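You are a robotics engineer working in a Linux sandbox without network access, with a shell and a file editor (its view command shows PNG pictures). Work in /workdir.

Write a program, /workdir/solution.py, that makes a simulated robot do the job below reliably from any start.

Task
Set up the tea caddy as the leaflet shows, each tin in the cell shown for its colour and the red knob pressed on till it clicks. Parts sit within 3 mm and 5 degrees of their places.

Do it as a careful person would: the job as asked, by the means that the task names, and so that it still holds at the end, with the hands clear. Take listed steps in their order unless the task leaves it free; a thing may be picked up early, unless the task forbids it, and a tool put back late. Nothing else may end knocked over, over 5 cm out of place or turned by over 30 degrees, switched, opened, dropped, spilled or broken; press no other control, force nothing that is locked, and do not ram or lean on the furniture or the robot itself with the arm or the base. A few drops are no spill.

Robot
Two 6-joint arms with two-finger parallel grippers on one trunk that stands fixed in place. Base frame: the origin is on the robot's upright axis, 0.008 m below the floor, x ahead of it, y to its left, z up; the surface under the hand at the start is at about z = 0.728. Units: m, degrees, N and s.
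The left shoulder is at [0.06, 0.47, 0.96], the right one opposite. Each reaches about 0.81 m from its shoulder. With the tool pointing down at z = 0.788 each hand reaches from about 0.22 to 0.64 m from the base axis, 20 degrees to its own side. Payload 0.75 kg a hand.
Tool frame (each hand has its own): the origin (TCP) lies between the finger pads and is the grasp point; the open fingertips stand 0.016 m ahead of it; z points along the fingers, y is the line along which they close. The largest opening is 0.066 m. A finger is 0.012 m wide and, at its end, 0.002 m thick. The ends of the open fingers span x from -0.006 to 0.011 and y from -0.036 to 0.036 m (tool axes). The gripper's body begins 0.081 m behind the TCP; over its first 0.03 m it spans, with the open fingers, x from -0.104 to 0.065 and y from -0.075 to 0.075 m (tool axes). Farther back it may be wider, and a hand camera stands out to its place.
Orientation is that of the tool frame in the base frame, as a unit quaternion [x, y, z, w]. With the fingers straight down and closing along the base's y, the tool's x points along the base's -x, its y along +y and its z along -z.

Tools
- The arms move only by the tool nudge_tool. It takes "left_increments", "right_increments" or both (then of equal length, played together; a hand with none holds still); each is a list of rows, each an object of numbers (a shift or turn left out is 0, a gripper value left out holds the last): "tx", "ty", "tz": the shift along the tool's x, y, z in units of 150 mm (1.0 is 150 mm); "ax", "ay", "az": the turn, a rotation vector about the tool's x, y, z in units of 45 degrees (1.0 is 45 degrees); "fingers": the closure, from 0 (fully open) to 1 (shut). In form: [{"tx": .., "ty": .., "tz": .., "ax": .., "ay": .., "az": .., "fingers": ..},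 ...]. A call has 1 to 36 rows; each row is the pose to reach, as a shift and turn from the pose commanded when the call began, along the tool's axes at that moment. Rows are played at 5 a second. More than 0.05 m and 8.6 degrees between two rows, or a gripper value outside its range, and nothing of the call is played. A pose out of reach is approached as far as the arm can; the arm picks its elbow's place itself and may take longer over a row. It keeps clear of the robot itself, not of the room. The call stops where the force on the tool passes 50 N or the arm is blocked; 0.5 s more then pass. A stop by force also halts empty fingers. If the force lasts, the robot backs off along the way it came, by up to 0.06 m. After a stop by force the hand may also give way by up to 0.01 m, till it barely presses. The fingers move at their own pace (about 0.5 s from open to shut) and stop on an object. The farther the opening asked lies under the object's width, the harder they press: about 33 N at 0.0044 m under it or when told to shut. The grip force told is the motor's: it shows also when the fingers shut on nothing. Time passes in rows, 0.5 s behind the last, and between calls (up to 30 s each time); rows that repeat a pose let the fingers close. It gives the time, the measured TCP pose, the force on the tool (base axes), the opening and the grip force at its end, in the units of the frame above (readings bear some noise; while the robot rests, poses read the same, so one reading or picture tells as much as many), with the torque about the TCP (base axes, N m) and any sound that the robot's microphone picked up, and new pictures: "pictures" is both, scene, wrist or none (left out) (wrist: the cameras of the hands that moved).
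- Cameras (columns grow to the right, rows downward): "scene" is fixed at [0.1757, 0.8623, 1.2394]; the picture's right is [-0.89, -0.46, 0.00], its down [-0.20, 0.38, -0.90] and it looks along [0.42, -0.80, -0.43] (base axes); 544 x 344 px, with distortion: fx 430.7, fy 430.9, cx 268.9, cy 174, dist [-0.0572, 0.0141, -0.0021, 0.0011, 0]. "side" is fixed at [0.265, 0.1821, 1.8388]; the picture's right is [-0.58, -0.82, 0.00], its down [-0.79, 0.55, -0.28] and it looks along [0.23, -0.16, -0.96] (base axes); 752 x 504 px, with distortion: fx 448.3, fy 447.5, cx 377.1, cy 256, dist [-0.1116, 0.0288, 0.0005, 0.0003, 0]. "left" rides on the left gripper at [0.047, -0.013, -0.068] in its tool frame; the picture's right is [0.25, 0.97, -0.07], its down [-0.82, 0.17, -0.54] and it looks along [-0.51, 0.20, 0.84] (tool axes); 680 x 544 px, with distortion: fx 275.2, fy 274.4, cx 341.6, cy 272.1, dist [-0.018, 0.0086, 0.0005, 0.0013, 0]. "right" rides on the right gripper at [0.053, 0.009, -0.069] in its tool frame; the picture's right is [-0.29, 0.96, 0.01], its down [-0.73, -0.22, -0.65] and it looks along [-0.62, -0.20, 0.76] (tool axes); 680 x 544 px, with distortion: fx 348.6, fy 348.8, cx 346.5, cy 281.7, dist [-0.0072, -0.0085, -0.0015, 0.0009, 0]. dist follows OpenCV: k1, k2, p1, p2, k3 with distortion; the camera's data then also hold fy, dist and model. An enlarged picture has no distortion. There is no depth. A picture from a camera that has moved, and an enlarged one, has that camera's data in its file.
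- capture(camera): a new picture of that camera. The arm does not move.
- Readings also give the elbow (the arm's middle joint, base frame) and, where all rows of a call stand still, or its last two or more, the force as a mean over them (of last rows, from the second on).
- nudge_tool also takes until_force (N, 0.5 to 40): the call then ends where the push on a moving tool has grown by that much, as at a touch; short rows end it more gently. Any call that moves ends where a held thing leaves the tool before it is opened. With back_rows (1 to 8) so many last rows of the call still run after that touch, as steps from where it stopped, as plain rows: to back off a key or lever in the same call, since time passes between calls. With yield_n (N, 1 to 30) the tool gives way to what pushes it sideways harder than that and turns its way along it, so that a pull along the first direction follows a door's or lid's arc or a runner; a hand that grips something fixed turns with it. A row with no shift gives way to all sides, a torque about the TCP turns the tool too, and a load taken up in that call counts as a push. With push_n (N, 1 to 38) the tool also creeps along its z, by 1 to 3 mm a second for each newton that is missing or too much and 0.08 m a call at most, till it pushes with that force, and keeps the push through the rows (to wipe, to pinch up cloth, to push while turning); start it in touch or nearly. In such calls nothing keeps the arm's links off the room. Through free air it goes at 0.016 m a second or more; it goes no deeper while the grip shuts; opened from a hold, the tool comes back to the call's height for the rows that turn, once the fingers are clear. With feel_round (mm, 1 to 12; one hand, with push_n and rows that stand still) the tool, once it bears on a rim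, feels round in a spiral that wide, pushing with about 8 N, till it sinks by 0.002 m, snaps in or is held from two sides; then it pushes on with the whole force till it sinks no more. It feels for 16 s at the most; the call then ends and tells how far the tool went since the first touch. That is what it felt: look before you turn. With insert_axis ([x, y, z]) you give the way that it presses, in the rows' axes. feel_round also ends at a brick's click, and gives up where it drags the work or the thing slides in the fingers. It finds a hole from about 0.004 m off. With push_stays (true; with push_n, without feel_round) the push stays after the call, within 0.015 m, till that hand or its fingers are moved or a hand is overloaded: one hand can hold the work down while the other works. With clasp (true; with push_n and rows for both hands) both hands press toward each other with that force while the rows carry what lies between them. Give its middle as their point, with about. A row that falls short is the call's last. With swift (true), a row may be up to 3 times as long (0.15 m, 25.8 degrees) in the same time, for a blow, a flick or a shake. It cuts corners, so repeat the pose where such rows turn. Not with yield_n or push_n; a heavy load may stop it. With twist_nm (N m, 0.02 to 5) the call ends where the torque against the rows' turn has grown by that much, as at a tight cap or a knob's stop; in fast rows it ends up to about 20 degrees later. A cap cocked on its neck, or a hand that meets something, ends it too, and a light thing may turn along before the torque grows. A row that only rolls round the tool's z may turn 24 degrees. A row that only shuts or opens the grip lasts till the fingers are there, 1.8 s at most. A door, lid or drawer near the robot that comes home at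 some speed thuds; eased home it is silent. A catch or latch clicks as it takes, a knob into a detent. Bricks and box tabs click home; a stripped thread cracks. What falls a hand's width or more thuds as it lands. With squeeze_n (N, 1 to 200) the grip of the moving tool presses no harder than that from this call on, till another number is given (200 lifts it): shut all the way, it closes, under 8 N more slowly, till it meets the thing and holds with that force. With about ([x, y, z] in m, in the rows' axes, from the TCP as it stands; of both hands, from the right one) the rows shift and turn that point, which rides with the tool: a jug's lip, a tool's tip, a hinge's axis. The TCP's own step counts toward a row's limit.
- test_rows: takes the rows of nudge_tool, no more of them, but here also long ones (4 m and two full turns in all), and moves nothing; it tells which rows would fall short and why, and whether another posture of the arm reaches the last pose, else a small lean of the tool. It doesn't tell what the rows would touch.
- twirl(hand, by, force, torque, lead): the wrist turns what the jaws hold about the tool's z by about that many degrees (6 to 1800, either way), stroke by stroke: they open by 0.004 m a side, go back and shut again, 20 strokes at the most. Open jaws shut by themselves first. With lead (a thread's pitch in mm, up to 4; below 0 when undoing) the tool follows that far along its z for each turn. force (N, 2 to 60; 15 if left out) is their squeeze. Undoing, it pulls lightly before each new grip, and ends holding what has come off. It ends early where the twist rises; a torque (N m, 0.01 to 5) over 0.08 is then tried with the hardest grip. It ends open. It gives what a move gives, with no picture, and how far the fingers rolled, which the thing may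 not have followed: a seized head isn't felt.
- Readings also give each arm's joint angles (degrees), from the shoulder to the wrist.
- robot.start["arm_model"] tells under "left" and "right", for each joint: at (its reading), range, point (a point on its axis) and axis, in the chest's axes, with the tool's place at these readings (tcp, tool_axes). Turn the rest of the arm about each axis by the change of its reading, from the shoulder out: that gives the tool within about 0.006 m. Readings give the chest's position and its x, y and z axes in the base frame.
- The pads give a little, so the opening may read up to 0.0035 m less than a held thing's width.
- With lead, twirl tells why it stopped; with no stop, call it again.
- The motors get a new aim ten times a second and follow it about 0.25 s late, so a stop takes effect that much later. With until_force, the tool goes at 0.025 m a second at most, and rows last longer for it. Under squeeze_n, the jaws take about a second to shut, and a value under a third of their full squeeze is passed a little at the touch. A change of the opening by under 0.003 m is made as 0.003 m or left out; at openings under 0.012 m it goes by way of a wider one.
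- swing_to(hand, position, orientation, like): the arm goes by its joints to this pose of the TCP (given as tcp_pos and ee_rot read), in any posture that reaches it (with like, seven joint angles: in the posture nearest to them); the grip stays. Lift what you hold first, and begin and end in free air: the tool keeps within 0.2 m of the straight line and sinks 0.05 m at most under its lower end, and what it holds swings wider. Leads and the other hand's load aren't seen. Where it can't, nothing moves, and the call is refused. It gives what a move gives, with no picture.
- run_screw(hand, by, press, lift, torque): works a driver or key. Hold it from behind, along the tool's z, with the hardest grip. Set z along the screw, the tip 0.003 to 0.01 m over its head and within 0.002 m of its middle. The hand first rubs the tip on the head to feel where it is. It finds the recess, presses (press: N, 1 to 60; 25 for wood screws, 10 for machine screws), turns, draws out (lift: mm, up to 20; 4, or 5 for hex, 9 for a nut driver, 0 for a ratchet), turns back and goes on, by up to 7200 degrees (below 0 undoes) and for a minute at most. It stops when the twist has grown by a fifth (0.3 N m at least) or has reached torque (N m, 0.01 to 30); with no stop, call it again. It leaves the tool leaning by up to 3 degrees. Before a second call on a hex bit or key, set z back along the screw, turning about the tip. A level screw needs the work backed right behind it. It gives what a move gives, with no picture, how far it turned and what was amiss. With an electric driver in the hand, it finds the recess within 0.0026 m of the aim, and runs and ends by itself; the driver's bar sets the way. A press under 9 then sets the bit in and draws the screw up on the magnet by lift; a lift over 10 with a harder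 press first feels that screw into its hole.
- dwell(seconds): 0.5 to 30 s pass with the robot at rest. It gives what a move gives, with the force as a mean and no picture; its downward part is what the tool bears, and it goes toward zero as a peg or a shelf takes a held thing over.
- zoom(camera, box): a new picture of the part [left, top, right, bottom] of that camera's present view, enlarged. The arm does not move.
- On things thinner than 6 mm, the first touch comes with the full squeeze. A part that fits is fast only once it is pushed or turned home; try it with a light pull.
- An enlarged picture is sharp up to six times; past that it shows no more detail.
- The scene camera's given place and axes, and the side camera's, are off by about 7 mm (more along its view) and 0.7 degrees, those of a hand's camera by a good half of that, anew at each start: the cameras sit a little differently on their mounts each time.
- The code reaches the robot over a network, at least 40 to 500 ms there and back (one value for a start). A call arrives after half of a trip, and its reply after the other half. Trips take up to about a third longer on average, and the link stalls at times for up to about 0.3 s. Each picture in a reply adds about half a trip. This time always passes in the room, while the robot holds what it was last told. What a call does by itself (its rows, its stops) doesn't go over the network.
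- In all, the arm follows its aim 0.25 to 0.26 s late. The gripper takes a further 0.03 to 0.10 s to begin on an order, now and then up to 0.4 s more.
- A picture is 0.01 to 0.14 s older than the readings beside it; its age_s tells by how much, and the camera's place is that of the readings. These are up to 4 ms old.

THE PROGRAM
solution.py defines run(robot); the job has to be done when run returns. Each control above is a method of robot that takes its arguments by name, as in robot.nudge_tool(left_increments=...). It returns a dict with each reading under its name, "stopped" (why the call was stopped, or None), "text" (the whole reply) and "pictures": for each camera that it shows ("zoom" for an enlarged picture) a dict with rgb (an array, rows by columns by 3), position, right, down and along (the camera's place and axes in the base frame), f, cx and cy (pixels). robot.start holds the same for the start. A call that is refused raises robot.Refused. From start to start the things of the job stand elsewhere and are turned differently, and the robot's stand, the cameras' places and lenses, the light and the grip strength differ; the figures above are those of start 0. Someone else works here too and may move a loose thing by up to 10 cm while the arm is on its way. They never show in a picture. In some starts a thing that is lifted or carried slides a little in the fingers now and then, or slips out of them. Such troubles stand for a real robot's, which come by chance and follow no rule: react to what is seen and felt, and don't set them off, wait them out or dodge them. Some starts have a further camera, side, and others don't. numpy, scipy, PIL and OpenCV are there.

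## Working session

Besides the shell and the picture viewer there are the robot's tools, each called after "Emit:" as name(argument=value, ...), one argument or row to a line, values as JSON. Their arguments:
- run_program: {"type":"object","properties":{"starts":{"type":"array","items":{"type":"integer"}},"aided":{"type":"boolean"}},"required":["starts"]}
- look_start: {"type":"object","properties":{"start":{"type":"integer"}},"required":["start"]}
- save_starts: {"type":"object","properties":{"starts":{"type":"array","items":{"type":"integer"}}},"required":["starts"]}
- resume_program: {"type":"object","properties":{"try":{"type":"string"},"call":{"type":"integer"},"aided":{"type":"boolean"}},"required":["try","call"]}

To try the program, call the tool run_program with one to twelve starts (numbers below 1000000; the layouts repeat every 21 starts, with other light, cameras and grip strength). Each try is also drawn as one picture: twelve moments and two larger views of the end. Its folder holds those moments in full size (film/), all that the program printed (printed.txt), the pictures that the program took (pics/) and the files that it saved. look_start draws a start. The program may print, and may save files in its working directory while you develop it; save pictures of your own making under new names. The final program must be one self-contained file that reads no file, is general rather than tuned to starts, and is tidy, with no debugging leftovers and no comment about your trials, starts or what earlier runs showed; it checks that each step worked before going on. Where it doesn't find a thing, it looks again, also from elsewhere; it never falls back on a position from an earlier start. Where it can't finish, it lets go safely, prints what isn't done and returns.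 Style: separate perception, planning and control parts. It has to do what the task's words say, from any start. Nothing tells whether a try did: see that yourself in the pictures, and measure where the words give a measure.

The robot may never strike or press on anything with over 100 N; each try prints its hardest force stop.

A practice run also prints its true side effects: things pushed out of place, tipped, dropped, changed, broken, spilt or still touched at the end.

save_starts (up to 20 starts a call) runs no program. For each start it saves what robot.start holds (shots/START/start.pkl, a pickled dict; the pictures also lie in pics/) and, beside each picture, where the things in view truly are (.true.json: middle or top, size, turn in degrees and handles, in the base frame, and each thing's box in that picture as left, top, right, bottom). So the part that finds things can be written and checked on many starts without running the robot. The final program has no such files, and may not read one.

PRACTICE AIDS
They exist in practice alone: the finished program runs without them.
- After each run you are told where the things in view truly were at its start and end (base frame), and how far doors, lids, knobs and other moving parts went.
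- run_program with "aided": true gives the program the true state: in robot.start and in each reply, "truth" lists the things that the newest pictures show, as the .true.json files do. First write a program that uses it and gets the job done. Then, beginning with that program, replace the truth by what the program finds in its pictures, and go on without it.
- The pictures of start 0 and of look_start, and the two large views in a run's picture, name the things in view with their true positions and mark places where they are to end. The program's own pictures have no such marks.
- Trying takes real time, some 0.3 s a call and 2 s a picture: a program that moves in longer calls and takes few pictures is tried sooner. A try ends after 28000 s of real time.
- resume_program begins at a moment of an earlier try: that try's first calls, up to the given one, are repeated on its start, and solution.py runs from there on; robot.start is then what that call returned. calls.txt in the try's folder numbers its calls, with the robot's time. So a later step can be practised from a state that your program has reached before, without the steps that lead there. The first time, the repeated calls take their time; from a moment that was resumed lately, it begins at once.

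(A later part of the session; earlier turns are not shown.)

```bash
cd /workdir && cat src/f_finding.py
```

```text
# For each colour, the ranges of log(red / green), log(green / blue) and log(brightness / the table's).
LIT = (-1.2, 9)
TONES = {
    "oak": ((0.26, 0.44), (0.38, 0.8), LIT), "birch": ((0.1, 0.19), (0.19, 0.34), LIT),
    "blue": ((-0.2, 0.15), (-1.6, -0.6), LIT), "red": ((0.78, 1.5), (-0.25, 0.6), LIT),
    "orange": ((0.56, 0.8), (0.4, 1.4), LIT), "yellow": ((0.05, 0.28), (0.85, 2.0), LIT),
    "green": ((-0.9, -0.4), (0.42, 0.95), LIT), "teal": ((-1.4, -0.6), (-0.12, 0.1), LIT),
    "purple": ((0.33, 0.75), (-1.2, -0.55), LIT), "white": ((0.01, 0.02), (0.02, 0.03), (0.2, 9)),
    "black": ((-0.01, 0), (-0.06, -0.02), (-9, -0.35)), "grey": ((0, 0), (0, 0), (-9, -0.45)),
}
CLEARLY, FAIRLY, FAINTLY = 0.8, 0.6, 0.35   # how well a thing's edges fit the pictures
LYING = pose(turn(Y * np.pi / 2))


def resemblance(tones, colour):
    """How much each tone looks like the colour, from 0 to 1."""
    softness = 0.07 + 0.05 * norm(CHROMA[colour])
    misfit = (tones - np.clip(tones, *np.float32(TONES[colour]).T)) / np.float32([softness, softness, 0.1])
    return np.exp(-(misfit ** 2).sum(-1) / 2)


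def pixel_grid(view, step):
    return np.stack(np.meshgrid(*(np.arange(n // step) * step + (step - 1) / 2 for n in view.size)), -1)


def tones_of(view, world):
    """The picture's chroma and brightness, balanced on the table top."""
    rgb = cv2.GaussianBlur(view.rgb, (3, 3), 0)
    tones = np.dstack([chroma(rgb), np.log(rgb.max(2) + np.float32(6))])
    pixels, eye = pixel_grid(view, 12).reshape(-1, 2), view.camera.p
    rays = view.rays(pixels)
    spots = eye + rays * (eye[2] - world.table) / np.maximum(-rays[:, 2:], 1e-3)
    bare = (np.abs(spots[:, :2] - (0.48, 0)) < (0.25, 0.55)).all(1) & (first_hits(eye, spots, world.known + view.masks)[1] < 0)
    columns, rows = pixels[bare if bare.sum() > 30 else ...].astype(int).T
    return tones - np.median(tones[rows, columns], axis=0) + np.float32([*CHROMA["table"], 0])


def probes_of(body, stance, count=48):
    """Points in the body's upper part, and points close beside it, in its own frame."""
    shape = body.shape
    placed = apply(stance, shape.vertices)
    lo, hi = placed.min(0) - (0.016, 0.016, 0), placed.max(0) + (0.016, 0.016, 0)
    lo[2] = hi[2] - (4 * MM if shape is TIN and stance[2, 2] > 0.5 else 0.7 * (hi[2] - lo[2]))
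    points = np.random.default_rng(0).uniform(lo, hi, (3000, 3))
    beside = (hull_planes(placed[:, :2]) @ np.c_[points[:, :2], np.ones(len(points))].T).max(0)
    points = apply(inverse(stance), points)
    return [body.scale * points[chosen][:count] for chosen in (shape.distance(points) < 0, np.abs(beside - 0.01) < 0.005)]


class Search:
    """Finds things on the table: the views vote by colour for poses, and the edges decide among the best."""

    STEP = 6 * MM

    def __init__(self, views, world, middle=(0.52, 0), reach=(0.34, 0.66)):
        self.views, self.world = views, world
        self.tones = [cv2.resize(tones_of(view, world), None, fx=1 / 4, fy=1 / 4, interpolation=cv2.INTER_AREA) for view in views]
        self.rays = [view.rays(pixel_grid(view, 4).reshape(-1, 2)) for view in views]
        self.depths = [np.where(self._paper(*seen), 0, np.inf) for seen in zip(views, self.tones, self.rays)]
        self.behind = [np.full(len(rays), "", "U8") for rays in self.rays]
        spans = [np.arange(m - r - 0.12, m + r + 0.12, self.STEP) for m, r in zip(middle, reach)]
        self.grid = np.stack(np.meshgrid(*spans, indexing="ij"), -1)
        self.allowed = (np.abs(self.grid - middle[:2]) < reach).all(-1) & over_table(self.grid)
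        self.levels = {}
        self.cover([world.trunk], masks=True)

    def _paper(self, view, tones, rays):
        """The white areas that are too large for a tin, with what is printed on them."""
        white = (resemblance(tones, "white") > 0.3).astype(np.uint8)
        labels = cv2.connectedComponents(white)[1]
        depth = (view.camera.p[2] - self.world.table) / np.maximum(-rays[:, 2], 0.2)
        large = np.bincount(labels.ravel(), (4 * depth / view.focal[0]) ** 2) > 0.02
        return cv2.morphologyEx(white * large[labels], cv2.MORPH_CLOSE, np.ones((13, 13))).ravel() > 0

    def cover(self, bodies, masks=False):
        """Note for each pixel how far away these bodies are, and their colour."""
        for view, rays, depth, behind in zip(self.views, self.rays, self.depths, self.behind):
            shown = [*bodies, *view.masks * masks]
            distance, index = first_hits(view.camera.p, view.camera.p + rays, shown)
            nearer = distance < depth
            depth[nearer], behind[nearer] = distance[nearer], np.array([b.colour for b in shown])[index[nearer]]

    def likeness(self, colour):
        """For each view, how much each pixel speaks for the colour, and up to what depth it can tell."""
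        for tones, depth, behind in zip(self.tones, self.depths, self.behind):
            tones, depth = tones.reshape(-1, 3), depth.copy()
            likeness = resemblance(tones, colour)
            for known in set(behind) - {""}:
                there = behind == known
                likeness[there] *= likeness[there] > resemblance(tones[there], known)
                if norm(np.subtract(CHROMA[known], CHROMA[colour])) < 0.1:
                    depth[there] = 0
            yield likeness, depth

    def share(self, likeness, level):
        """The share of the views in which each grid point at this level has the colour."""
        points = np.dstack([self.grid, np.full(self.allowed.shape, self.world.table + (level + 0.5) * self.STEP)])
        if level not in self.levels:
            self.levels[level] = [(np.where(view.holds(p), (p + 0.5) // 4 @ (1, view.size[0] // 4), 0).astype(np.int16),
                                   np.where(view.holds(p), np.linalg.norm(points - view.camera.p, axis=2), np.inf).astype(np.float16))
                                  for view in self.views for p in [view.project(points)]]
        seen = [(alike[cells], far < depth[cells]) for (alike, depth), (cells, far) in zip(likeness, self.levels[level])]
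        return sum(alike * free for alike, free in seen) / (1 + sum(free for _, free in seen))

    def scores(self, body, stances):
        """How well the body's colour fits at each grid point; a stance is its pose over the table's origin."""
        share = cache(partial(self.share, list(self.likeness(body.colour))))
        scores = np.zeros((len(stances), *self.allowed.shape), np.float32)
        for probes, weight in zip(probes_of(body, stances[0]), (1, -0.8)):
            for stance, score in zip(stances, scores):
                for x, y, z in apply(stance, probes) / self.STEP:
                    score += weight / len(probes) * np.roll(share(max(int(z), 0)), (-round(x), -round(y)), (0, 1))
        return scores

    def peaks(self, scores, stances, count=6):
        """The poses with the highest scores, some way apart."""
        scores = np.where(self.allowed, scores, -1)
        for _ in range(count):
            k, *cell = np.unravel_index(np.argmax(scores), scores.shape)
            spot = self.grid[tuple(cell)]
            yield shift((*spot, self.world.table)) @ stances[k]
            scores[:, np.linalg.norm(self.grid - spot, axis=-1) < 30 * MM] = -1
            if scores.max() < 0.08:
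                return

    def gains(self, colour, point):
        """For each view, what each pixel is worth to the silhouette of a thing near this point."""
        return [np.float32((likeness - 0.4) * ((depth > norm(point - view.camera.p)) | (depth > 0.1) & (likeness > 0.4)))
                .reshape(view.size[::-1] // 4) for view, (likeness, depth) in zip(self.views, self.likeness(colour))]

    def overlaps(self, bodies, gains, reach=0):
        """For each view, how well the silhouettes cover their colour when shifted, and the best shift (px)."""
        solids = [body.outside(solid) for body in bodies for solid in body.shape.solids]
        points, ends = np.vstack(solids), np.cumsum(list(map(len, solids)))[:-1]
        for view, gain in zip(self.views, gains):
            silhouette = np.zeros(np.add(gain.shape, 2 * reach), np.float32)
            pixels = np.clip((view.project(points) + 0.5) / 4 + reach, -999, 999).astype(np.int32)
            for part in np.split(pixels, ends):
                cv2.fillConvexPoly(silhouette, cv2.convexHull(part), 1)
            scores = cv2.matchTemplate(silhouette, gain, cv2.TM_CCORR) if reach else (silhouette * gain).sum(keepdims=True)
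            _, score, _, corner = cv2.minMaxLoc(scores)
            yield score, 4.0 * (reach - np.array(corner))

    def coverage(self, body, markers, point):
        """A function that tells for a pose of the body how well the markers' silhouettes cover their colours."""
        gains = {marker.colour: self.gains(marker.colour, point) for marker in markers}

        def score(T):
            body.put(T)
            return sum(score for colour in gains
                       for score, _ in self.overlaps([b for b in markers if b.colour == colour], gains[colour]))

        return score

    @staticmethod
    def polish(body, T, score, freedoms=(0, 1, 5), steps=(12, 12, 6, 3)):
        """Shift and turn the body, on the table unless it has more freedoms, to where the score is best."""
        for step, freedom in itertools.product(steps, freedoms):
            move = np.eye(6)[freedom] * step * MM * (1 if freedom < 3 else 0.6 / body.shape.radius)
            middle = pose(turn(Z * yaw_of(T @ pose(turn(Z * np.pi / 2)))), apply(T, body.shape.centre * body.scale))
            T = max([middle @ twist(sign * move) @ inverse(middle) @ T for sign in (0, -1, 1)], key=score)
        return T

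    def merit(self, body, T, spread):
        """Fit the body, with what it carries, from this pose on; 0 unless its edges are there."""
        group = self.world.group(body)
        body.put(T)
        fit = Fit(list(itertools.product(self.views, group)), [b for b in self.world.things if not b.lost or b in group],
                  {body: spread_about(body, shift(body.middle), spread)}, (1, 0.6, 0.3, 0.1))
        count, share = fit.support()
        return fit.evidence() * (count > 15 and share > 0.35)

    def accept(self, body):
        sunk = max(self.world.table - body.outside(body.shape.vertices)[:, 2].min(), 0)
        body.put(shift(sunk * Z) @ body.T, self.world.carrier_of(body))
        for b in self.world.group(body):
            b.lost = False
        self.cover(self.world.group(body))

    def tumbled(self, body):
        """Poses for a thing that has come to rest on others: the caddy tilted, or a part in any way."""
        likeness = list(self.likeness(body.colour))
        cloud = np.array([np.maximum(self.share(likeness, level) - 0.4, 0) * self.allowed for level in range(26)])
        cloud = gaussian_filter(cloud, 0.35 * body.shape.radius / self.STEP, mode="constant")
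        level, *cell = np.unravel_index(np.argmax(cloud), cloud.shape)
        point = np.r_[self.grid[tuple(cell)], self.world.table + (level + 0.5) * self.STEP]
        score = self.coverage(body, [body], point)
        turns = Rotation.random(400, 0)
        if body.shape is CADDY:
            turns = Rotation.from_rotvec(0.2 * turns.as_rotvec()) * Rotation.from_rotvec(-Z * np.pi / 2)
        poses = [pose(R, point) @ shift(-body.shape.centre * body.scale) for R in turns.as_matrix()]
        for count, steps in ((16, (24, 12)), (6, (24, 12, 12, 6)), (3, (12, 6, 6, 3, 3))):
            poses = [self.polish(body, T, score, range(6), steps) for T in sorted(poses, key=score)[-count:]]
        return [T for T in poses if score(T) > 0]

    def guesses(self, body):
        """Batches of poses with their spreads, and by how much these have to win: on the table, then in a seat or anywhere."""
        def on_table(stances, spread):
            scores = self.scores(body, stances) * self.allowed
            for T in self.peaks(scores, stances) if scores.max() > 0.08 else ():
                if body.shape not in (TIN, KNOB):
                    T = self.polish(body, T, self.coverage(body, [body], apply(T, body.shape.centre)))
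                yield T, spread

        seats = [(T, spreads((3, 3, 1), 0.5)) for T in self.world.vacancies(body)]
        for batch in itertools.zip_longest(*itertools.starmap(on_table, stances_of(body))):
            yield 1.02, filter(None, batch)
        if body.shape is not RACK:
            yield 1.1, seats + [(T, spreads(4, 5)) for T in self.tumbled(body)]

    def locate(self, body, least):
        """Take the best of the guesses; one that is clearly right and on the table ends the search."""
        before, best, most = body.T, None, 0
        for margin, batch in self.guesses(body):
            least = max(least, margin * most)
            for guess, spread in batch:
                for T in [guess] if body.shape in (CADDY, RACK) else [guess, body.flipped(guess)]:
                    merit = self.merit(body, T, spread) * plausibility(self.world, body, body.T)
                    if merit > max(1.02 * most, least):
                        best, most = body.T, merit
            if most > (CLEARLY if body.shape in (TIN, KNOB) else 1.5 * CLEARLY) and not self.world.carrier_of(body.copy_at(best)):
                break
        if most and body.shape is CARD:
            best = max((best, body.flipped(best)), key=lambda T: self.heading(body.copy_at(T)) + 2 * (T is best))
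        body.put(best if most else before)
        if most:
            self.accept(body)

    def heading(self, card):
        """Above 0 where the views show lettering across the card's top, and below 0 where they show it blank."""
        rows = np.array([[(x, 0, z * CARD_HEIGHT) for x in range(-36, 37, 4)] for z in (0.74, 0.79, 0.84, 0.89)])
        points, total = card.outside(rows * MM), 0
        for view in self.views:
            pixels = view.project(points)
            free = first_hits(view.camera.p, np.vstack(points), self.world.known + view.masks)[0] > 1
            shown = view.holds(pixels) & free.reshape(len(rows), -1)
            steps = np.abs(np.diff(np.log(view.colours(pixels).min(2) + 20.0)))
            facing = abs(unit(card.middle - view.camera.p) @ card.T[:3, 1])
            total += (facing > 0.3) * facing * (np.minimum(steps, 0.4) - 0.1)[shown[:, 1:] & shown[:, :-1]].sum()
        return total


def plausibility(world, body, T):
    """Things seldom stand on their heads, and they neither float nor reach into the table or into one another."""
    ghost = body.copy_at(T)
    skin = ghost.outside(body.shape.skin)
    gaps = {other: min(other.distance(skin).min(), ghost.distance(other.outside(other.shape.skin)).min())
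            for other in world.known if other is not body}
    gaps[world.rest] = max(gaps.get(world.rest, 1) - 20 * MM, 0)   # its place is known only roughly
    gap = min(skin[:, 2].min() - world.table, 0 if len(world.missing) > 1 else 1, *gaps.values())
    return np.interp(abs(gap) / MM, (5, 14), (1, 0.5)) * (0.85 if T[2, 2] < -0.9 else 1)


def stances_of(body):
    """Groups of poses in which the body can rest over the table's origin, each with the spreads of such a pose."""
    def turned(T, rise=0.0, step=5, middle=0.0, span=180):
        T = shift((rise * MM * Z - apply(T, body.shape.centre) * (1, 1, 0)) * body.scale) @ T
        return [pose(turn(Z * (middle + yaw * DEG))) @ T for yaw in range(-span, span, step)]

    level, round_, askew = spreads((5, 5, 1), (0.1, 0.1, 3)), spreads((5, 5, 1), (0.1, 0.1, 0)), spreads(6, 4)
    if body.shape in (TIN, KNOB):
        radius = TIN_RADIUS if body.shape is TIN else KNOB_RADIUS
        return [([pose()], round_), (turned(LYING, radius, 15), spreads((5, 5, 1), (0.5, 0.5, 8)))]
    if body.shape is ROD:
        return [(turned(LYING, rise, 4), askew) for rise in (ROD_AXIS - 3, 11)]
    if body.shape in (SHORT, LONG, CARD):
        return [(turned(pose(turn(X * np.pi / 2)), PLATE / 2), level), (turned(pose(), span=90), askew)]
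    return [(turned(pose(), middle=yaw_of(body.T), span=90), level)]


def find_caddy(search, caddy):
    """A rough pose of the caddy, and how far each picture shows it from there, since the arms aren't calibrated yet."""
    def overlaps(T):
        caddy.put(T)
        return list(zip(*search.overlaps([caddy], gains, 12)))

    stances = stances_of(caddy)[0][0]
    voted = next(search.peaks(search.scores(caddy, stances), stances))
    gains = search.gains(caddy.colour, voted[:3, 3])
    best = max([voted @ pose(turn(Z * yaw * DEG)) for yaw in range(-40, 41, 4)], key=lambda T: sum(overlaps(T)[0]))
    return overlaps(best)[1]


def find_rack(search, rack, plates):
    """Find the rack by its plates, and which slots hold the long divider and the card while all are there."""
    (stances, spread), before, slots = stances_of(rack)[0], rack.T, search.world.slots
    orders = [[plate.local for plate in plates]]
    if len(plates) == len(slots):
        orders = [[slots[k] for k in order] for order in itertools.permutations(range(5)) if order[0] < order[1] < order[2]]
    kinds = {plate.shape: plate for plate in plates}
    maps = {shape: search.scores(plate, [T @ slots[2] for T in stances]) for shape, plate in kinds.items()}

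    def scores(order):
        return np.array([sum(np.roll(maps[plate.shape][k], -np.round((T @ slot)[:2, 3] / search.STEP).astype(int), (0, 1))
                             for plate, slot in zip(plates, order)) for k, T in enumerate(stances)])

    def merit(order):
        for plate, slot in zip(plates, order):
            plate.local = slot
        voted = next(search.peaks(scores(order), stances))
        return search.merit(rack, search.polish(rack, voted, search.coverage(rack, plates, voted[:3, 3])), spread)

    if merit(max(sorted(orders, key=lambda order: scores(order).max())[-2:], key=merit)):
        group = [rack, *plates]
        Fit(list(itertools.product(search.views, group)), search.world.known + group,
            {rack: 0.5 * spread, **dict.fromkeys(plates, spreads((10, 0.3, 0.3), 0.2))}, (1, 0.6, 0.3, 0.1))
        search.accept(rack)
    else:
        rack.put(before)


def find_lost(search, world, least):
    """Search for all things whose places aren't known, the clear ones first."""
    search.cover(world.known)
    for level in (CLEARLY, least) if len(world.missing) > 1 else (least,):
        for body in world.missing:
            if body is world.rack and len(world.group(body)) > 1:
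                find_rack(search, body, world.group(body)[1:])
            elif body.parent is None and body is not world.rest:
                search.locate(body, level)
    if world.rest.lost and not world.rod.lost:
        middle, axis = world.rod.at(0, 0, ROD_LENGTH / 2), world.rod.T[:3, 2]
        under = pose(turn(Z * np.arctan2(axis[1], axis[0])), (*middle[:2], world.table))
        search.merit(world.rest, under, spreads((8, 8, 0.5), (0.1, 0.1, 5)))
        search.accept(world.rest)


def round_spots(mask):
    """The middle of each round spot in the mask, and the matrix that maps the unit circle to its outline."""
    count, labels, stats, _ = cv2.connectedComponentsWithStats(mask.astype(np.uint8), connectivity=4)
    for k in range(1, count):
        left, top, width, height, area = stats[k]
        if 30 < area < 8000:
            pixels = np.argwhere(labels[top:top + height, left:left + width] == k)[:, ::-1] + (left, top)
            outline = 2 * np.linalg.cholesky(np.cov(pixels.T) + np.eye(2) / 12)
            if area > 0.9 * np.pi * np.linalg.det(outline):
                yield pixels.mean(0), outline


def leaflet_lids(view, world):
    """The colours in the leaflet's view from above, back row first and from left to right, and how clear they are."""
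    tones = tones_of(view, world)
    wood = np.maximum(resemblance(tones, "oak"), 0.25)
    spots = [spot for colour in ("red", "yellow", "green", "teal", "purple", "black")
             for spot in round_spots(resemblance(tones, colour) > wood)]
    middles = np.array([middle for middle, _ in spots])
    cells = np.array([(column, row, 1) for row in range(2) for column in range(4)])
    patch = np.array([(a, b, 0) for a in (-0.15, 0, 0.15) for b in (-0.15, 0, 0.15)])
    best, most = None, 0.3
    for (first, outline), second in itertools.product(spots, middles):
        across, ray = np.linalg.solve(outline, second - first), view.rays([first])[0]
        right = unit(view.project(view.camera.p + ray + 0.01 * np.cross(ray, Z)) - first)
        if not (2.1 < norm(across) < 3.6 and unit(second - first) @ right > 0.3):
            continue
        axes = np.array([second - first, outline @ (-across[1], across[0])])
        for cell in cells:
            lattice = np.vstack([axes, first - cell[:2] @ axes])
            gaps = np.linalg.norm(((cells @ lattice)[:, None] - middles) @ np.linalg.inv(axes), axis=2)
            near = gaps.min(1) < 0.35
            if near.sum() < 4 or np.linalg.matrix_rank(cells[near]) < 3:
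                continue
            lattice = np.linalg.lstsq(cells[near], middles[gaps.argmin(1)[near]], rcond=None)[0]
            lids = np.median(cv2.remap(tones, np.float32((cells[:, None] + patch) @ lattice), None, cv2.INTER_LINEAR), axis=1)
            lids[:, 2] -= np.median(lids[:, 2]) - 0.1
            likeness = np.array([resemblance(lids, colour) for colour in TIN_COLOURS]).T
            rows, columns = linear_sum_assignment(-likeness)
            if likeness[rows, columns].min() > most:
                best, most = tuple(TIN_COLOURS[k] for k in columns), likeness[rows, columns].min()
    return best, most - 0.3


def read_leaflet(views, world):
    """The order of the tins that the views show most clearly; None if none shows it."""
    votes = Counter()
    for view in views:
        order, clearness = leaflet_lids(view, world)
        votes[order] += clearness
    return max(votes, key=votes.get)
```

```bash
cd /workdir && cat dev/s.sh; grep -n -i "trouble\|drop\|knob" runs/043_start303/log.txt | tail -60 | cut -c1-220; ls runs/043_start303 | head -100 | tr '\n' ' '
```

```text
awk -v a=$2 -v b=$3 '$1>=a && $1<=b' /workdir/runs/$1/log.txt | grep -v 'fit trial' | cut -c1-${4:-200} | sed 's/| hand.*//; s/over \[[^]]*\]//; s/^\([0-9]*\) [0-9]*s/\1/; s/  */ /g; s/-0\.0/0/g; s/ 0\.0/ 0/g'
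1619:1102 1744s   fit trial | knob 50 0.32 [-1.0 0.2 -5.4 -0.3 -2.9 -0.0] | hand  [0.5 -0.7 -0.4 0.0 0.0 0.0] | hand  [-0.2 -0.9 -0.3 0.2 -0.1 0.1]
1620:1102 1744s   fit trial | knob 32 0.16 [5.1 -0.1 -5.1 -1.5 -9.9 0.0] | hand  [-0.5 0.4 -0.3 -0.0 -0.0 0.0] | hand  [0.5 0.3 0.4 -0.1 0.2 -0.0]
1621:1102 1744s   fit trial | knob 44 0.30 [-6.0 0.3 -0.9 -0.9 2.7 0.3] | hand  [0.4 -0.9 -0.3 0.0 0.0 -0.0] | hand  [-0.3 -1.0 -0.2 0.2 -0.1 0.1]
1622:1102 1744s   fit trial | knob 53 0.35 [-4.8 -0.9 -8.7 -0.6 5.3 0.1] | hand  [0.7 -1.6 -1.5 0.1 0.0 0.0] | hand  [0.3 -2.3 -0.3 0.5 0.1 0.2]
1623:1102 1744s   fit trial | knob 29 0.21 [7.4 0.5 -0.7 -0.4 -18.4 -0.3] | hand  [-0.8 0.5 -0.6 -0.0 -0.1 0.0] | hand  [0.9 0.2 0.7 -0.1 0.3 0.0]
1624:1102 1744s   fit trial | knob 63 0.39 [-4.2 0.8 -0.6 -2.0 3.0 0.5] | hand  [0.8 -0.8 -0.2 0.0 0.1 0.0] | hand  [-0.4 -0.9 -0.6 0.2 -0.1 0.1]
1625:1102 1744s   fit trial | knob 61 0.36 [1.8 -1.3 -5.7 -2.8 1.4 0.3] | hand  [0.6 -1.1 -0.4 0.0 0.1 0.0] | hand  [-0.3 -1.2 -0.4 0.3 -0.1 0.1]
1626:1102 1744s   fit trial | knob 45 0.20 [1.4 -0.3 2.8 -0.8 11.9 0.4] | hand  [-1.3 0.4 -1.1 -0.0 0.1 0.0] | hand  [1.2 -0.0 1.2 0.0 0.5 0.0]
1627:1102 1744s   fit trial | knob 105 0.76 [-6.7 -0.4 0.8 -1.5 22.4 0.7] | hand  [-0.1 -0.0 0.1 0.0 0.1 0.0] | hand  [-0.1 0.0 0.1 0.0 0.1 -0.1]
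1628:1102 1744s   fit trial | knob 96 0.65 [1.2 -3.2 -2.8 -5.2 17.2 0.8] | hand  [-0.1 -0.3 -0.1 0.1 0.1 0.1] | hand  [-0.1 -0.3 0.1 0.0 0.1 -0.1]
1629:1102 1744s   fit trial | knob 55 0.30 [3.6 0.0 4.5 -1.3 5.7 0.4] | hand  [-1.2 0.4 -0.7 0.0 0.0 0.0] | hand  [0.9 0.2 1.1 -0.1 0.4 -0.0]
1630:1102 1744s   fit trial | knob 111 0.77 [-4.0 -0.4 0.6 -1.7 10.7 0.5] | hand  [-0.1 -0.0 0.1 0.0 0.0 0.0] | hand  [-0.1 0.0 0.1 -0.0 0.0 -0.0]
1631:1102 1744s   fit trial | knob 111 0.77 [3.6 -2.5 -0.9 -1.6 10.7 0.2] | hand  [-0.1 -0.1 0.0 0.0 0.0 0.0] | hand  [-0.1 -0.0 0.1 -0.0 0.0 -0.1]
1632:1102 1744s   fit trial | knob 64 0.19 [5.1 -0.9 0.6 -1.7 10.7 0.4] | hand  [-1.3 -0.5 -1.0 0.0 0.0 0.0] | hand  [0.6 -0.8 1.4 0.2 0.3 0.1]
1633:1102 1744s   fit trial | knob 112 0.78 [-1.3 -0.4 0.7 -1.8 -1.1 0.2] | hand  [-0.1 -0.0 0.0 0.0 -0.0 0.0] | hand  [-0.0 0.0 0.1 -0.0 0.0 -0.0]
1634:1102 1744s   fit trial | knob 112 0.77 [6.4 -2.5 0.7 -1.7 -1.2 -0.1] | hand  [-0.1 -0.1 0.0 0.1 -0.0 0.0] | hand  [-0.0 -0.0 0.1 -0.0 0.0 -0.0]
1635:1102 1744s   fit trial | knob 27 0.17 [6.5 0.5 0.7 -0.1 0.0 0.1] | hand  [-0.1 0.2 -0.0 -0.0 -0.0 0.0] | hand  [0.1 0.1 0.1 -0.0 0.0 -0.0]
1636:1102 1744s   fit trial | knob 114 0.78 [1.3 -0.4 1.2 -1.9 -12.9 -0.0] | hand  [-0.1 0.0 -0.0 0.0 -0.0 0.0] | hand  [0.0 0.0 0.1 -0.0 -0.0 -0.0]
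1637:1102 1744s   fit trial | knob 113 0.77 [8.8 -2.5 2.8 -1.7 -13.0 -0.3] | hand  [-0.1 -0.1 -0.1 0.1 -0.0 0.0] | hand  [0.0 -0.1 0.1 -0.0 -0.0 -0.0]
1638:1102 1744s   fit trial | knob 35 0.27 [4.6 1.3 5.8 4.8 -3.2 -0.7] | hand  [-0.3 0.5 -0.6 -0.1 -0.0 -0.0] | hand  [0.8 0.0 0.2 0.0 0.2 0.1]
1639:1102 1744s   fit trial | knob 111 0.76 [3.9 -0.5 2.2 -1.9 -24.7 -0.3] | hand  [-0.1 0.0 -0.1 0.0 -0.1 0.0] | hand  [0.1 -0.0 0.1 -0.1 -0.0 -0.0]
1640:1102 1744s   fit trial | knob 114 0.78 [10.9 -2.5 5.2 -1.7 -24.4 -0.6] | hand  [-0.1 -0.0 -0.1 0.1 -0.1 0.0] | hand  [0.1 -0.1 0.1 -0.1 -0.0 -0.0]
1641:1102 1744s   fit trial | knob 16 0.17 [4.3 0.5 -3.1 0.5 1.8 0.0] | hand  [-0.2 0.5 0.4 -0.0 -0.0 0.0] | hand  [0.0 0.7 0.1 -0.2 0.0 -0.0]
1642:1102 1744s   fit trial | knob 98 0.69 [5.0 -0.3 3.5 -1.5 -33.0 -0.5] | hand  [0.1 0.3 -0.4 0.0 -0.1 0.0] | hand  [0.4 -0.0 -0.2 -0.1 -0.0 0.0]
1643:1102 1744s   fit trial | knob 69 0.20 [8.7 -0.7 5.7 -2.3 -35.3 -0.4] | hand  [-1.1 -0.4 -0.9 0.0 -0.1 0.0] | hand  [0.6 -0.6 1.2 0.0 0.2 0.1]
1644:1102 1744s   fit trial | knob 33 0.15 [-3.0 0.3 4.3 0.7 4.2 0.0] | hand  [-0.5 0.7 -0.5 -0.0 0.0 0.0] | hand  [0.8 0.4 0.4 -0.1 0.3 -0.0]
1645:1102 1744s   fit trial | knob 31 0.27 [0.2 -0.2 1.5 0.5 13.3 0.2] | hand  [-0.8 0.4 -0.9 -0.0 0.0 0.0] | hand  [1.0 -0.0 0.8 0.0 0.4 0.0]
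1646:1102 1744s   fit trial | knob 17 0.11 [-5.2 0.2 7.0 0.3 12.2 0.3] | hand  [-0.5 0.5 -0.5 0.0 0.0 -0.0] | hand  [0.7 0.2 0.4 -0.0 0.2 -0.0]
1647:1102 1744s   fit trial | knob 14 0.13 [-2.3 1.1 -1.4 -0.4 -3.3 0.2] | hand  [-0.5 1.0 0.2 -0.0 -0.0 0.0] | hand  [0.5 1.0 0.3 -0.3 0.2 -0.1]
1648:1102 1744s   fit trial | knob 34 0.28 [-2.0 0.7 3.9 2.1 11.1 -0.0] | hand  [-0.3 0.3 0.1 -0.0 0.0 0.0] | hand  [0.1 0.4 0.3 -0.1 0.1 -0.0]
1649:1102 1744s   fit trial | knob 43 0.29 [-6.8 0.5 7.1 0.8 21.1 0.4] | hand  [-1.0 0.9 -0.7 -0.0 0.0 0.0] | hand  [1.2 0.5 0.8 -0.1 0.4 -0.0]
1650:1102 1744s   fit trial | knob 13 0.13 [-1.4 0.1 -3.2 -0.6 0.2 0.1] | hand  [-0.4 0.6 -0.1 -0.0 -0.0 0.0] | hand  [0.4 0.5 0.3 -0.1 0.1 -0.0]
1651:1102 1744s   fit trial | knob 113 0.77 [-3.1 -0.4 0.6 -1.7 6.7 0.4] | hand  [-0.1 -0.0 0.1 0.0 0.0 0.0] | hand  [-0.1 0.0 0.1 -0.0 0.0 -0.0]
1652:1102 1744s   fit trial | knob 113 0.78 [4.5 -2.5 -0.5 -1.6 6.7 0.1] | hand  [-0.1 -0.1 0.0 0.1 0.0 0.0] | hand  [-0.1 -0.0 0.1 -0.0 0.0 -0.1]
1653:1102 1744s   fit trial | knob 66 0.19 [6.4 -0.2 1.6 -0.5 5.7 0.2] | hand  [-1.5 -1.0 -0.7 0.0 0.0 -0.0] | hand  [0.1 -1.0 1.7 0.2 0.2 0.1]
1654:1102 1744s   fit trial | knob 114 0.78 [-2.2 -0.4 0.6 -1.8 2.8 0.3] | hand  [-0.1 -0.0 0.0 0.0 0.0 0.0] | hand  [-0.0 0.0 0.1 -0.0 0.0 -0.0]
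1655:1102 1744s   fit trial | knob 112 0.77 [5.5 -2.5 0.1 -1.7 2.8 0.0] | hand  [-0.1 -0.1 0.0 0.1 0.0 0.0] | hand  [-0.0 -0.0 0.1 -0.0 0.0 -0.1]
1656:1102 1744s   fit trial | knob 32 0.14 [5.7 -0.1 0.2 -0.1 -2.3 -0.0] | hand  [-0.6 0.2 -0.8 -0.0 -0.0 0.0] | hand  [0.8 -0.2 0.6 0.0 0.2 0.0]
1657:1102 1744s   fit trial | knob 111 0.78 [-0.5 -0.4 0.8 -1.8 -5.0 0.2] | hand  [-0.1 -0.0 0.0 0.0 -0.0 0.0] | hand  [0.0 0.0 0.1 -0.0 0.0 -0.0]
1658:1102 1744s   fit trial | knob 115 0.78 [7.2 -2.5 1.4 -1.6 -5.1 -0.2] | hand  [-0.1 -0.1 -0.0 0.1 -0.0 0.0] | hand  [-0.0 -0.0 0.1 -0.0 -0.0 -0.0]
1659:1102 1744s   fit trial | knob 27 0.11 [6.3 0.4 2.2 0.8 -2.6 -0.1] | hand  [-0.3 0.4 -0.1 -0.0 -0.0 -0.0] | hand  [0.3 0.2 0.2 -0.1 0.1 0.0]
1660:1102 1744s   fit trial | knob 111 0.78 [0.4 -0.4 1.0 -1.9 -9.0 0.1] | hand  [-0.1 0.0 -0.0 0.0 -0.0 0.0] | hand  [0.0 0.0 0.1 -0.0 -0.0 -0.0]
1661:1102 1744s   fit trial | knob 115 0.78 [8.0 -2.5 2.1 -1.7 -9.0 -0.2] | hand  [-0.1 -0.0 -0.0 0.1 -0.0 0.0] | hand  [0.0 -0.0 0.1 -0.0 -0.0 -0.0]
1662:1102 1744s   fit trial | knob 25 0.10 [6.3 0.2 3.2 1.4 -5.8 -0.3] | hand  [-0.4 0.5 -0.2 -0.0 -0.0 0.0] | hand  [0.5 0.3 0.3 -0.1 0.1 0.0]
1663:1102 1744s   fit track_held | caddy 264 0.91 [-0.1 0.0 -0.0 -0.0 -0.0 0.0] | knob 113 0.77 [0.0 -0.1 -0.0 -0.3 -0.1 0.0] | hand  [-0.1 -0.0 0.0 -0.0 0.1 -0.0] | hand  [-0.0 0.0 0.0 0.0 0.0 -0.0]
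1675:1110 1762s   fit track_held | caddy 98 0.87 [-0.3 0.3 0.0 -0.0 0.0 -0.3] | rod 0 0.80 [0.0 0.0 0.0 0.0 0.0 0.0] | knob 39 0.85 [0.1 -0.1 -0.1 0.1 0.0 -0.0] | hand  [0.1 -0.0 0.1 -0.0 -0.1 0.0]
1688:1121 1773s   fit track_held | caddy 92 0.84 [-0.0 0.1 0.0 0.0 0.0 0.0] | rod 0 0.80 [0.0 0.0 0.0 0.0 0.0 0.0] | knob 39 0.85 [0.0 -0.0 -0.0 0.0 -0.0 -0.0] | hand  [0.0 -0.0 0.0 0.0 -0.1 -0.0]
1698:1129 1781s   fit track_held | caddy 96 0.87 [0.0 0.7 0.0 -0.0 0.0 -0.1] | rod 0 0.80 [0.0 0.0 0.0 0.0 0.0 0.0] | knob 38 0.85 [0.0 -0.0 0.0 0.0 -0.0 -0.0] | hand  [0.2 -0.1 0.1 0.1 -0.0 0.0]
1708:1137 1789s   fit track_held | caddy 96 0.87 [-0.1 -0.0 -0.0 -0.0 -0.0 0.1] | rod 0 0.80 [0.0 0.0 0.0 0.0 0.0 0.0] | knob 37 0.85 [0.0 -0.0 0.1 0.0 0.0 -0.0] | hand  [-0.3 -0.1 -0.1 -0.0 -0.0 0.0]
1717:1144 1796s   fit track_held | caddy 96 0.88 [0.1 -0.1 0.0 -0.0 0.0 -0.0] | rod 0 0.80 [0.0 0.0 0.0 0.0 0.0 0.0] | knob 38 0.85 [-0.0 -0.0 -0.0 -0.0 -0.0 -0.0] | hand  [0.2 0.1 0.1 -0.0 -0.0 0.0]
1731:1156 1807s   fit track_held | caddy 95 0.93 [0.0 0.3 0.0 0.0 0.0 0.1] | rod 0 0.80 [0.0 0.0 0.0 0.0 0.0 0.0] | knob 38 0.85 [0.0 -0.0 -0.0 0.0 0.0 -0.0] | hand  [0.1 -0.0 0.1 0.1 0.0 -0.0]
1740:1163 1814s   fit track_held | caddy 93 0.86 [0.3 0.1 -0.0 -0.0 -0.0 0.0] | rod 0 0.80 [0.0 0.0 0.0 0.0 0.0 0.0] | knob 37 0.83 [0.0 -0.0 0.0 -0.0 0.0 0.0] | hand  [-0.1 -0.1 -0.1 -0.0 -0.0 0.0]
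1751:1171 1823s PRINT 1171 Trouble: the knob doesn't go onto the rod. slip_on<fit_knob
1752:1171 1823s RECOVER knob
1755:1173 1826s FIT_KNOB
1759:1178 1834s   fit track_held | caddy 277 0.84 [0.5 0.6 0.0 -0.0 -0.0 0.2] | knob 80 0.58 [-0.1 0.1 -1.7 0.1 -0.1 -0.0] | hand  [0.4 -0.5 1.0 -0.2 0.5 -0.2] | hand  [-0.2 0.9 0.3 -0.2 -0.2 0.1]
1760:1178 1834s   fit track_held | caddy 276 0.84 [0.6 0.8 0.1 0.0 -0.0 0.2] | knob 78 0.57 [-0.1 0.2 -1.8 0.5 -0.2 -0.1] | hand  [0.4 -0.5 0.9 -0.2 0.4 -0.2] | hand  [-0.3 0.9 0.2 -0.2 -0.2 0.1]
1763:1182 1836s   fit track_held | caddy 277 0.85 [-0.5 0.2 0.0 -0.0 -0.0 -0.1] | knob 67 0.39 [-0.3 0.3 -0.2 1.0 1.4 -0.1] | hand  [-0.4 0.3 -0.0 -0.0 0.3 -0.0] | hand  [0.4 -0.7 0.8 0.2 0.2 0.0]
1764:1182 1836s   fit track_held | caddy 280 0.85 [-0.5 0.1 0.2 0.0 -0.0 -0.0] | knob 112 0.72 [-2.3 2.2 1.1 7.4 8.2 -1.0] | hand  [-0.5 0.1 -0.2 -0.0 0.3 -0.0] | hand  [0.2 -0.7 0.9 0.2 0.2 0.0]
1765:1182 1836s PRINT 1182 Trouble: the knob has swivelled in the fingers. track_held<align<fit_knob
calls.txt ck_1012.8_677.pkl ck_1114.1_749.pkl ck_1178.9_806.pkl ck_1191.1_814.pkl ck_1415.0_961.pkl ck_229.6_141.pkl ck_269.1_178.pkl ck_311.5_216.pkl ck_423.4_290.pkl ck_473.5_327.pkl ck_474.6_328.pkl ck_556.4_383.pkl ck_689.5_466.pkl ck_762.4_527.pkl ck_804.6_555.pkl ck_887.5_601.pkl ck_92.4_43.pkl dump_0494.pkl dump_0882.pkl dump_0886.pkl dump_0941.pkl dump_0946.pkl dump_0984.pkl dump_1004.pkl dump_1016.pkl dump_1040.pkl dump_1052.pkl dump_1098.pkl dump_1102.pkl dump_1182.pkl film film.png fit_0045.jpg fit_0050.jpg fit_0054.jpg fit_0060.jpg fit_0091.jpg fit_0093.jpg fit_0095.jpg fit_0109.jpg fit_0112.jpg fit_0119.jpg fit_0123.jpg fit_0134.jpg fit_0140.jpg fit_0144.jpg fit_0147.jpg fit_0155.jpg fit_0159.jpg fit_0171.jpg fit_0177.jpg fit_0181.jpg fit_0184.jpg fit_0192.jpg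 fit_0196.jpg fit_0209.jpg fit_0215.jpg fit_0219.jpg fit_0222.jpg fit_0225.jpg fit_0245.jpg fit_0248.jpg fit_0253.jpg fit_0255.jpg fit_0258.jpg fit_0267.jpg fit_0273.jpg fit_0284.jpg fit_0289.jpg fit_0293.jpg fit_0295.jpg fit_0304.jpg fit_0309.jpg fit_0320.jpg fit_0326.jpg fit_0330.jpg fit_0332.jpg fit_0341.jpg fit_0352.jpg fit_0360.jpg fit_0364.jpg fit_0366.jpg fit_0368.jpg fit_0375.jpg fit_0382.jpg fit_0385.jpg fit_0388.jpg fit_0407.jpg fit_0410.jpg fit_0420.jpg fit_0431.jpg fit_0433.jpg fit_0436.jpg fit_0444.jpg fit_0453.jpg fit_0465.jpg fit_0469.jpg fit_0476.jpg fit_0486.jpg 
```

```bash
cd /workdir && awk '$1>=860' runs/043_start303/log.txt | grep -v "fit trial\|fit evidence_for\|fit merit\|settle\|feed" | grep -i "PRINT\|RECOVER\|DROP\|PARK\|PICK\|LOCATE\|FIT_KNOB\|size_up\|take\|JUDGE\|loc" | cut -c1-200 | sed 's/| hand.*//' | head -90; ls runs/043_start303 | grep -v "^fit_\|^ck_" | tr '\n' ' '; grep -n "KNOB" src/b_shapes.py src/c_parts.py
```

```text
861 1274s PRINT 861 Trouble: DROP play<follow<travel<hover<fetch<t
861 1274s RECOVER rod
871 1294s   fit size_up | rod 127 0.82 [-0.8 -0.3 1.3 -0.0 0.1 0.0] 
875 1298s TAKE right rod
931 1370s   fit size_up | rod 50 0.67 [-0.6 -0.2 -0.2 -0.1 0.2 -0.0] 
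931 1370s   fit size_up | rod 51 0.70 [-0.5 -0.1 0.1 -0.1 0.2 -0.0] 
933 1373s TAKE left rod
961 1415s FIT_KNOB
961 1415s PARK
964 1424s   fit size_up | knob 81 0.85 [-0.8 0.5 -0.1 0.0 0.0 0.0] 
969 1430s TAKE right knob
972 1437s TESTDROP ['knob', 'travel', 0.41] [475.1 -164.9 785.2]
974 1440s PRINT 974 Trouble: TEST. travel<hover<fetch<park<plan_sma
974 1440s RECOVER knob
981 1453s FIT_KNOB
981 1453s PARK
984 1467s   fit size_up | knob 27 0.32 [-3.7 -0.8 -0.6 -0.1 -1.3 0.0] 
984 1467s   fit size_up | knob 38 0.30 [13.0 -1.9 -2.6 0.2 -13.9 0.0] 
984 1467s PRINT 984 Trouble: the knob isn't where it was expected. track<size_up<reach_for<pick<fet
984 1467s RECOVER knob
991 1478s FIT_KNOB
991 1478s PARK
994 1495s PRINT 994 Trouble: the knob lies another way round. size_up<reach_for<pick<fetch<par
994 1495s RECOVER knob
1001 1508s FIT_KNOB
1001 1508s PARK
1004 1522s   fit size_up | knob 24 0.26 [-1.6 0.9 2.2 -0.4 -0.3 0.0] 
1004 1522s   fit size_up | knob 41 0.37 [12.2 1.7 1.5 3.8 -13.3 0.0] 
1004 1522s PRINT 1004 Trouble: the knob isn't where it was expected. track<size_up<reach_for<pick<fet
1004 1522s RECOVER knob
1013 1540s FIT_KNOB
1013 1540s PARK
1016 1552s   fit size_up | knob 27 0.18 [1.9 -0.2 -1.9 0.1 -0.0 0.0] 
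1016 1552s   fit size_up | knob 36 0.31 [-9.1 -0.2 0.8 -1.2 -10.2 -0.0] 
1016 1552s PRINT 1016 Trouble: the knob isn't where it was expected. track<size_up<reach_for<pick<fet
1016 1552s RECOVER knob
1025 1571s FIT_KNOB
1025 1571s PARK
1028 1586s PRINT 1028 Trouble: the knob lies another way round. size_up<reach_for<pick<fetch<par
1028 1586s RECOVER knob
1037 1605s FIT_KNOB
1037 1605s PARK
1040 1616s   fit size_up | knob 23 0.23 [-1.9 3.6 -0.7 -0.1 -0.2 0.0] 
1040 1616s   fit size_up | knob 24 0.24 [13.3 1.8 -1.4 -2.5 -5.7 -0.0] 
1040 1616s PRINT 1040 Trouble: the knob isn't where it was expected. track<size_up<reach_for<pick<fet
1040 1616s RECOVER knob
1049 1631s FIT_KNOB
1049 1631s PARK
1052 1647s   fit size_up | knob 55 0.29 [-5.2 -0.6 -4.3 0.1 -1.6 0.0] 
1052 1647s   fit size_up | knob 53 0.28 [-6.6 -0.7 -6.4 0.2 -4.4 0.0] 
1052 1647s PRINT 1052 Trouble: the knob isn't where it was expected. track<size_up<reach_for<pick<fet
1052 1647s RECOVER knob
1061 1663s FIT_KNOB
1061 1663s PARK
1064 1673s   fit size_up | knob 81 0.75 [-0.7 2.6 1.6 -0.2 -0.3 0.0] 
1069 1680s TAKE right knob
1084 1704s   fit park | knob 41 0.83 [0.1 0.6 1.3 -0.0 -0.0 -0.0] 
1088 1716s   fit size_up | knob 82 0.85 [0.6 -0.1 1.1 0.0 0.0 -0.0] 
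1090 1719s TAKE left knob
1171 1823s PRINT 1171 Trouble: the knob doesn't go onto the rod. slip_on<fit_knob
1171 1823s RECOVER knob
1173 1826s FIT_KNOB
1182 1836s PRINT 1182 Trouble: the knob has swivelled in the fingers. track_held<align<fit_knob
1187 1851s JUDGE caddy true [-0.2 -0.4 -0.1] belief [0.0 0.0 0.0]
1187 1851s JUDGE short divider true [0.5 -0.6 0.0] belief [0.6 -0.5 -0.7]
1187 1851s JUDGE short divider true [-0.2 -0.2 0.0] belief [-0.0 0.1 -0.6]
1187 1851s JUDGE short divider true [0.2 0.3 0.0] belief [-0.0 -0.4 -0.6]
1187 1851s JUDGE long divider true [-0.2 0.8 0.0] belief [-0.3 0.2 -0.7]
1187 1851s JUDGE card true [1.1 -0.1 -0.7] belief [0.1 2.0 -1.0]
1187 1851s JUDGE rod true [-0.8 0.2 -0.7] belief [0.0 0.0 0.0]
1187 1851s JUDGE red tin true [-0.4 1.1 -1.9] belief [0.2 0.8 0.3]
1187 1851s JUDGE orange tin true [2.1 -3.2 -1.9] belief [0.5 -0.5 0.2]
1187 1851s JUDGE yellow tin true [-1.1 1.3 -1.9] belief [-0.9 1.1 0.1]
1187 1851s JUDGE green tin true [-0.7 0.7 -1.9] belief [-0.7 0.8 0.2]
1187 1851s JUDGE teal tin true [0.6 -0.1 -1.9] belief [0.5 0.2 0.3]
1187 1851s JUDGE purple tin true [0.7 0.4 -1.9] belief [1.0 0.4 0.3]
1187 1851s JUDGE white tin true [-0.7 1.0 -1.9] belief [-0.6 0.9 0.2]
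1187 1851s JUDGE black tin true [-0.0 -0.4 -1.9] belief [-0.1 -0.2 -0.3]
calls.txt dump_0494.pkl dump_0882.pkl dump_0886.pkl dump_0941.pkl dump_0946.pkl dump_0984.pkl dump_1004.pkl dump_1016.pkl dump_1040.pkl dump_1052.pkl dump_1098.pkl dump_1102.pkl dump_1182.pkl film film.png gone_0571.jpg gone_0571.pkl loc_0042.jpg loc_0042.pkl loc_0107.jpg loc_0107.pkl loc_0243.jpg loc_0243.pkl loc_0403.jpg loc_0403.pkl loc_0571.jpg loc_0571.pkl loc_0626.jpg loc_0626.pkl loc_0694.jpg loc_0694.pkl loc_0831.jpg loc_0831.pkl loc_0868.jpg loc_0868.pkl loc_0981.jpg loc_0981.pkl loc_0991.jpg loc_0991.pkl loc_1013.jpg loc_1013.pkl loc_1025.jpg loc_1025.pkl loc_1049.jpg loc_1049.pkl loc_1061.jpg loc_1061.pkl log.txt pics printed.txt shots.pkl solution.py world.pkl src/c_parts.py:9:KNOB_RADIUS, KNOB_HEIGHT = 14.0, 21.8
src/c_parts.py:52:KNOB = Turned([[(KNOB_RADIUS, 0), (KNOB_RADIUS, KNOB_HEIGHT - 4), (10, KNOB_HEIGHT)]], spacing=2.0)
src/c_parts.py:53:KNOB.add_bore(6)
```

```bash
cd /workdir && cat mont.py dev/lv.py; sed -n 1,200p dev/hooks.py | cut -c1-220
```

```text
import sys, cv2, numpy as np
def mont(ims, cols, out, w=None):
    ims=[cv2.imread(i) if isinstance(i,str) else i for i in ims]
    if w: ims=[cv2.resize(i,(w,int(i.shape[0]*w/i.shape[1])),interpolation=cv2.INTER_AREA if w<i.shape[1] else cv2.INTER_CUBIC) for i in ims]
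    H=max(i.shape[0] for i in ims); W=max(i.shape[1] for i in ims)
    rows=(len(ims)+cols-1)//cols
    M=np.zeros((rows*H,cols*W,3),np.uint8)
    for k,i in enumerate(ims):
        M[k//cols*H:k//cols*H+i.shape[0],k%cols*W:k%cols*W+i.shape[1]]=i
    cv2.imwrite(out,M)
if __name__=='__main__':
    mont(sys.argv[4:],int(sys.argv[2]),sys.argv[1],int(sys.argv[3]) or None)
# usage: lv.py RUN start/call ... : crops of the loc views around the found body, with its wireframe
from hooks import *
rows=[]
for a in sys.argv[2:]:
    st,n=a.split('/'); views,b,w,c=pickle.load(open(f'../runs/{sys.argv[1]}_start{st}/loc_{int(n):04d}.pkl','rb')); ims=[]
    for x in sorted(views,key=lambda x:-len(Edges(x,b,w.known)))[:2]:
        im=draw(x,bodies=[b],scene=w.known); im=np.array(im); k=im.shape[1]/x.size[0]; p=x.project(b.middle)*k
        h=int(k*x.focal[0]*max(b.shape.radius*1.1,.075)/norm(b.middle-x.camera.p))*2
        im=cv2.resize(cv2.getRectSubPix(im,(h,h),tuple(map(float,p))),(300,300),interpolation=cv2.INTER_AREA); cv2.putText(im,a+' lost'*b.lost,(3,14),0,.5,(255,255,0),1); ims.append(im)
    rows.append(np.hstack(ims))
rows+=[0*rows[0]]*(len(rows)%2)
cv2.imwrite('../v/a.png',np.vstack([np.hstack(rows[k:k+2]) for k in range(0,len(rows),2)]))
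import sys,pickle,glob,time,traceback,functools
import sol; from truthy import *
sys.path.insert(0,'/workdir'); from mont import mont
np.set_printoptions(suppress=True,linewidth=200,precision=1)
_l=open('/workdir/dev/lib.py').read(); exec(_l[_l.index('def draw'):])
class G: forces=[]; n=0; t=0; log=None; truth=None; pics=True; dump=False; job=None
def log(*a): print(f'{G.n} {G.t:.0f}s',*a,file=G.log,flush=True)
def v(x): return '['+' '.join(f'{k:.1f}' for k in x)+']'
U=spreads(1,1)
class Proxy:
    def __init__(s,r): s.r=r; s.start=r.start; s.Refused=r.Refused
    def __getattr__(s,k):
        if k.startswith('__'): raise AttributeError(k)
        def f(**kw):
            G.n+=1; r=getattr(s.r,k)(**kw); G.t=r.get('time',G.t)
            if r.get('truth'): G.truth=r['truth']
            odd=[l for l in r.get('text','').split('\n') if l and not l.startswith(('left_','right_','time','chest','truth')) and 'allow a turn' not in l]
            if odd and k in('nudge_tool','swing_to','dwell'): log('!!',str(odd)[:300],r.get('left_tcp_pos'),r.get('right_tcp_pos'))
            return r
        return f
    def __reduce__(s): return (int,())
def wrapm(cls,name,after=None,before=None):
    f=getattr(cls,name)
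    @functools.wraps(f)
    def g(self,*a,**k):
        c=before(self,*a,**k) if before else None
        r=f(self,*a,**k)
        if after: after(self,r,c,*a,**k)
        return r
    setattr(cls,name,g)
def a_play(rig,r,c,aims,widths=None,**k):
    who=[f.name for f in traceback.extract_stack()[:-2] if f.name not in('g','follow')][-1]
    for a in aims: log('   .',who,a.name[0],len(aims[a]),v(a.tool.p/MM),'over',v((a.chain.forward(a.aim)-a.chain.forward(a.neutral(a.q)))[:3,3]/MM),'w',round(a.width/MM,1),'F',v(rig.reply[a.name+'_force']))
wrapm(Rig,'play',a_play)
def a_settle(rig,r,n,arm,goal,within=0,points=PINCH,*a,**k): log('  settle',G.n-n,v(np.reshape(apply(arm.tool.T,points)-apply(goal,points),(-1,3)).mean(0)/MM),v(difference(goal,arm.tool.T)[3:]/DEG))
wrapm(Rig,'settle',a_settle,lambda *a,**k:G.n)
def a_feed(rig,r,n,arm,goal,way,point=PINCH,*a,**k): log('  feed',G.n-n,v((apply(arm.tool.T,point)-apply(goal,point))/MM))
wrapm(Rig,'feed',a_feed,lambda *a,**k:G.n)
def a_fit(eyes,fit,c,views,loose,*a,**k):
    who=[f.name for f in traceback.extract_stack()[:-2] if f.name not in('g','track')][-1]
    log('  fit',who,*[f'| {f.name} {"%d %.2f"%fit.support(f) if f in loose else ""} {v(difference(s,f.local)/U)}' for f,s in zip(fit.frames,fit.starts)])
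    if G.dump or G.pics and min(fit.support(b)[1] for b in loose)<.4 and who!='find_in_hand': pickle.dump((views,list(loose),eyes.world),open(f'dump_{G.n:04d}.pkl','wb'))
    if G.pics: mont([draw(x,fit) for x in views],min(len(views),3),f'fit_{G.n:04d}.jpg')
wrapm(Eyes,'fit',a_fit)
def announce(name):
    def before(job,*a,**k): log(name.upper(),*[x.name for x in a if hasattr(x,'name')])
    wrapm(Job,name,None,before)
def checkpoint(job,step):
    pickle.dump((job,step,G.n),open(f'ck_{G.t:.1f}_{G.n}.pkl','wb')); log('CHECKPOINT',step)
def begin(robot):
    G.log=open('log.txt','w'); P=Proxy(robot); step=0
    if type(robot).__name__=='Mock': G.job=robot.job; G.job.rig.robot=P; G.n=0; return P,G.job,1
    if robot.start.get('time',1)>0:
        for f in sorted(glob.glob(f'/workdir/runs/*/ck_{robot.start["time"]:.1f}_*.pkl'))[::-1]:
            job,step,G.n=pickle.load(open(f,'rb'))
            if norm(np.subtract(job.rig.reply['left_tcp_pos'],robot.start['left_tcp_pos']))<.002: break
        [a.__dict__.setdefault('taken',None) for a in job.arms]; job.rig.robot=job.eyes.robot=P; job.world.trunk.shape=TRUNK
        for b in job.world.things:
            b.shape={'caddy':CADDY,'knob':KNOB,'rod':ROD,'card':CARD,'short divider':SHORT,'long divider':LONG,'rack':RACK,"rod's rest":REST}.get(b.name,TIN)
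    else: job=Job(P)
    G.job=job; return P,job,step

import copyreg
_S={id(getattr(sol,n)):n for n in 'CADDY KNOB ROD CARD SHORT LONG RACK REST TIN TRUNK'.split()}
def _shape(n): return getattr(sol,n)
def _red(s): return (_shape,(_S[id(s)],)) if id(s) in _S else object.__reduce_ex__(s,2)
for _c in(Blocks,Turned): copyreg.pickle(_c,_red)
def ck(run,n):
    return pickle.load(open(glob.glob(f'/workdir/runs/{run}/ck_*_{n}.pkl')[0],'rb'))[0]
def tr(f,*a):
    try: r=f(*a); return getattr(r,'cost',r is not None)
    except Trouble as e: return str(e)
```

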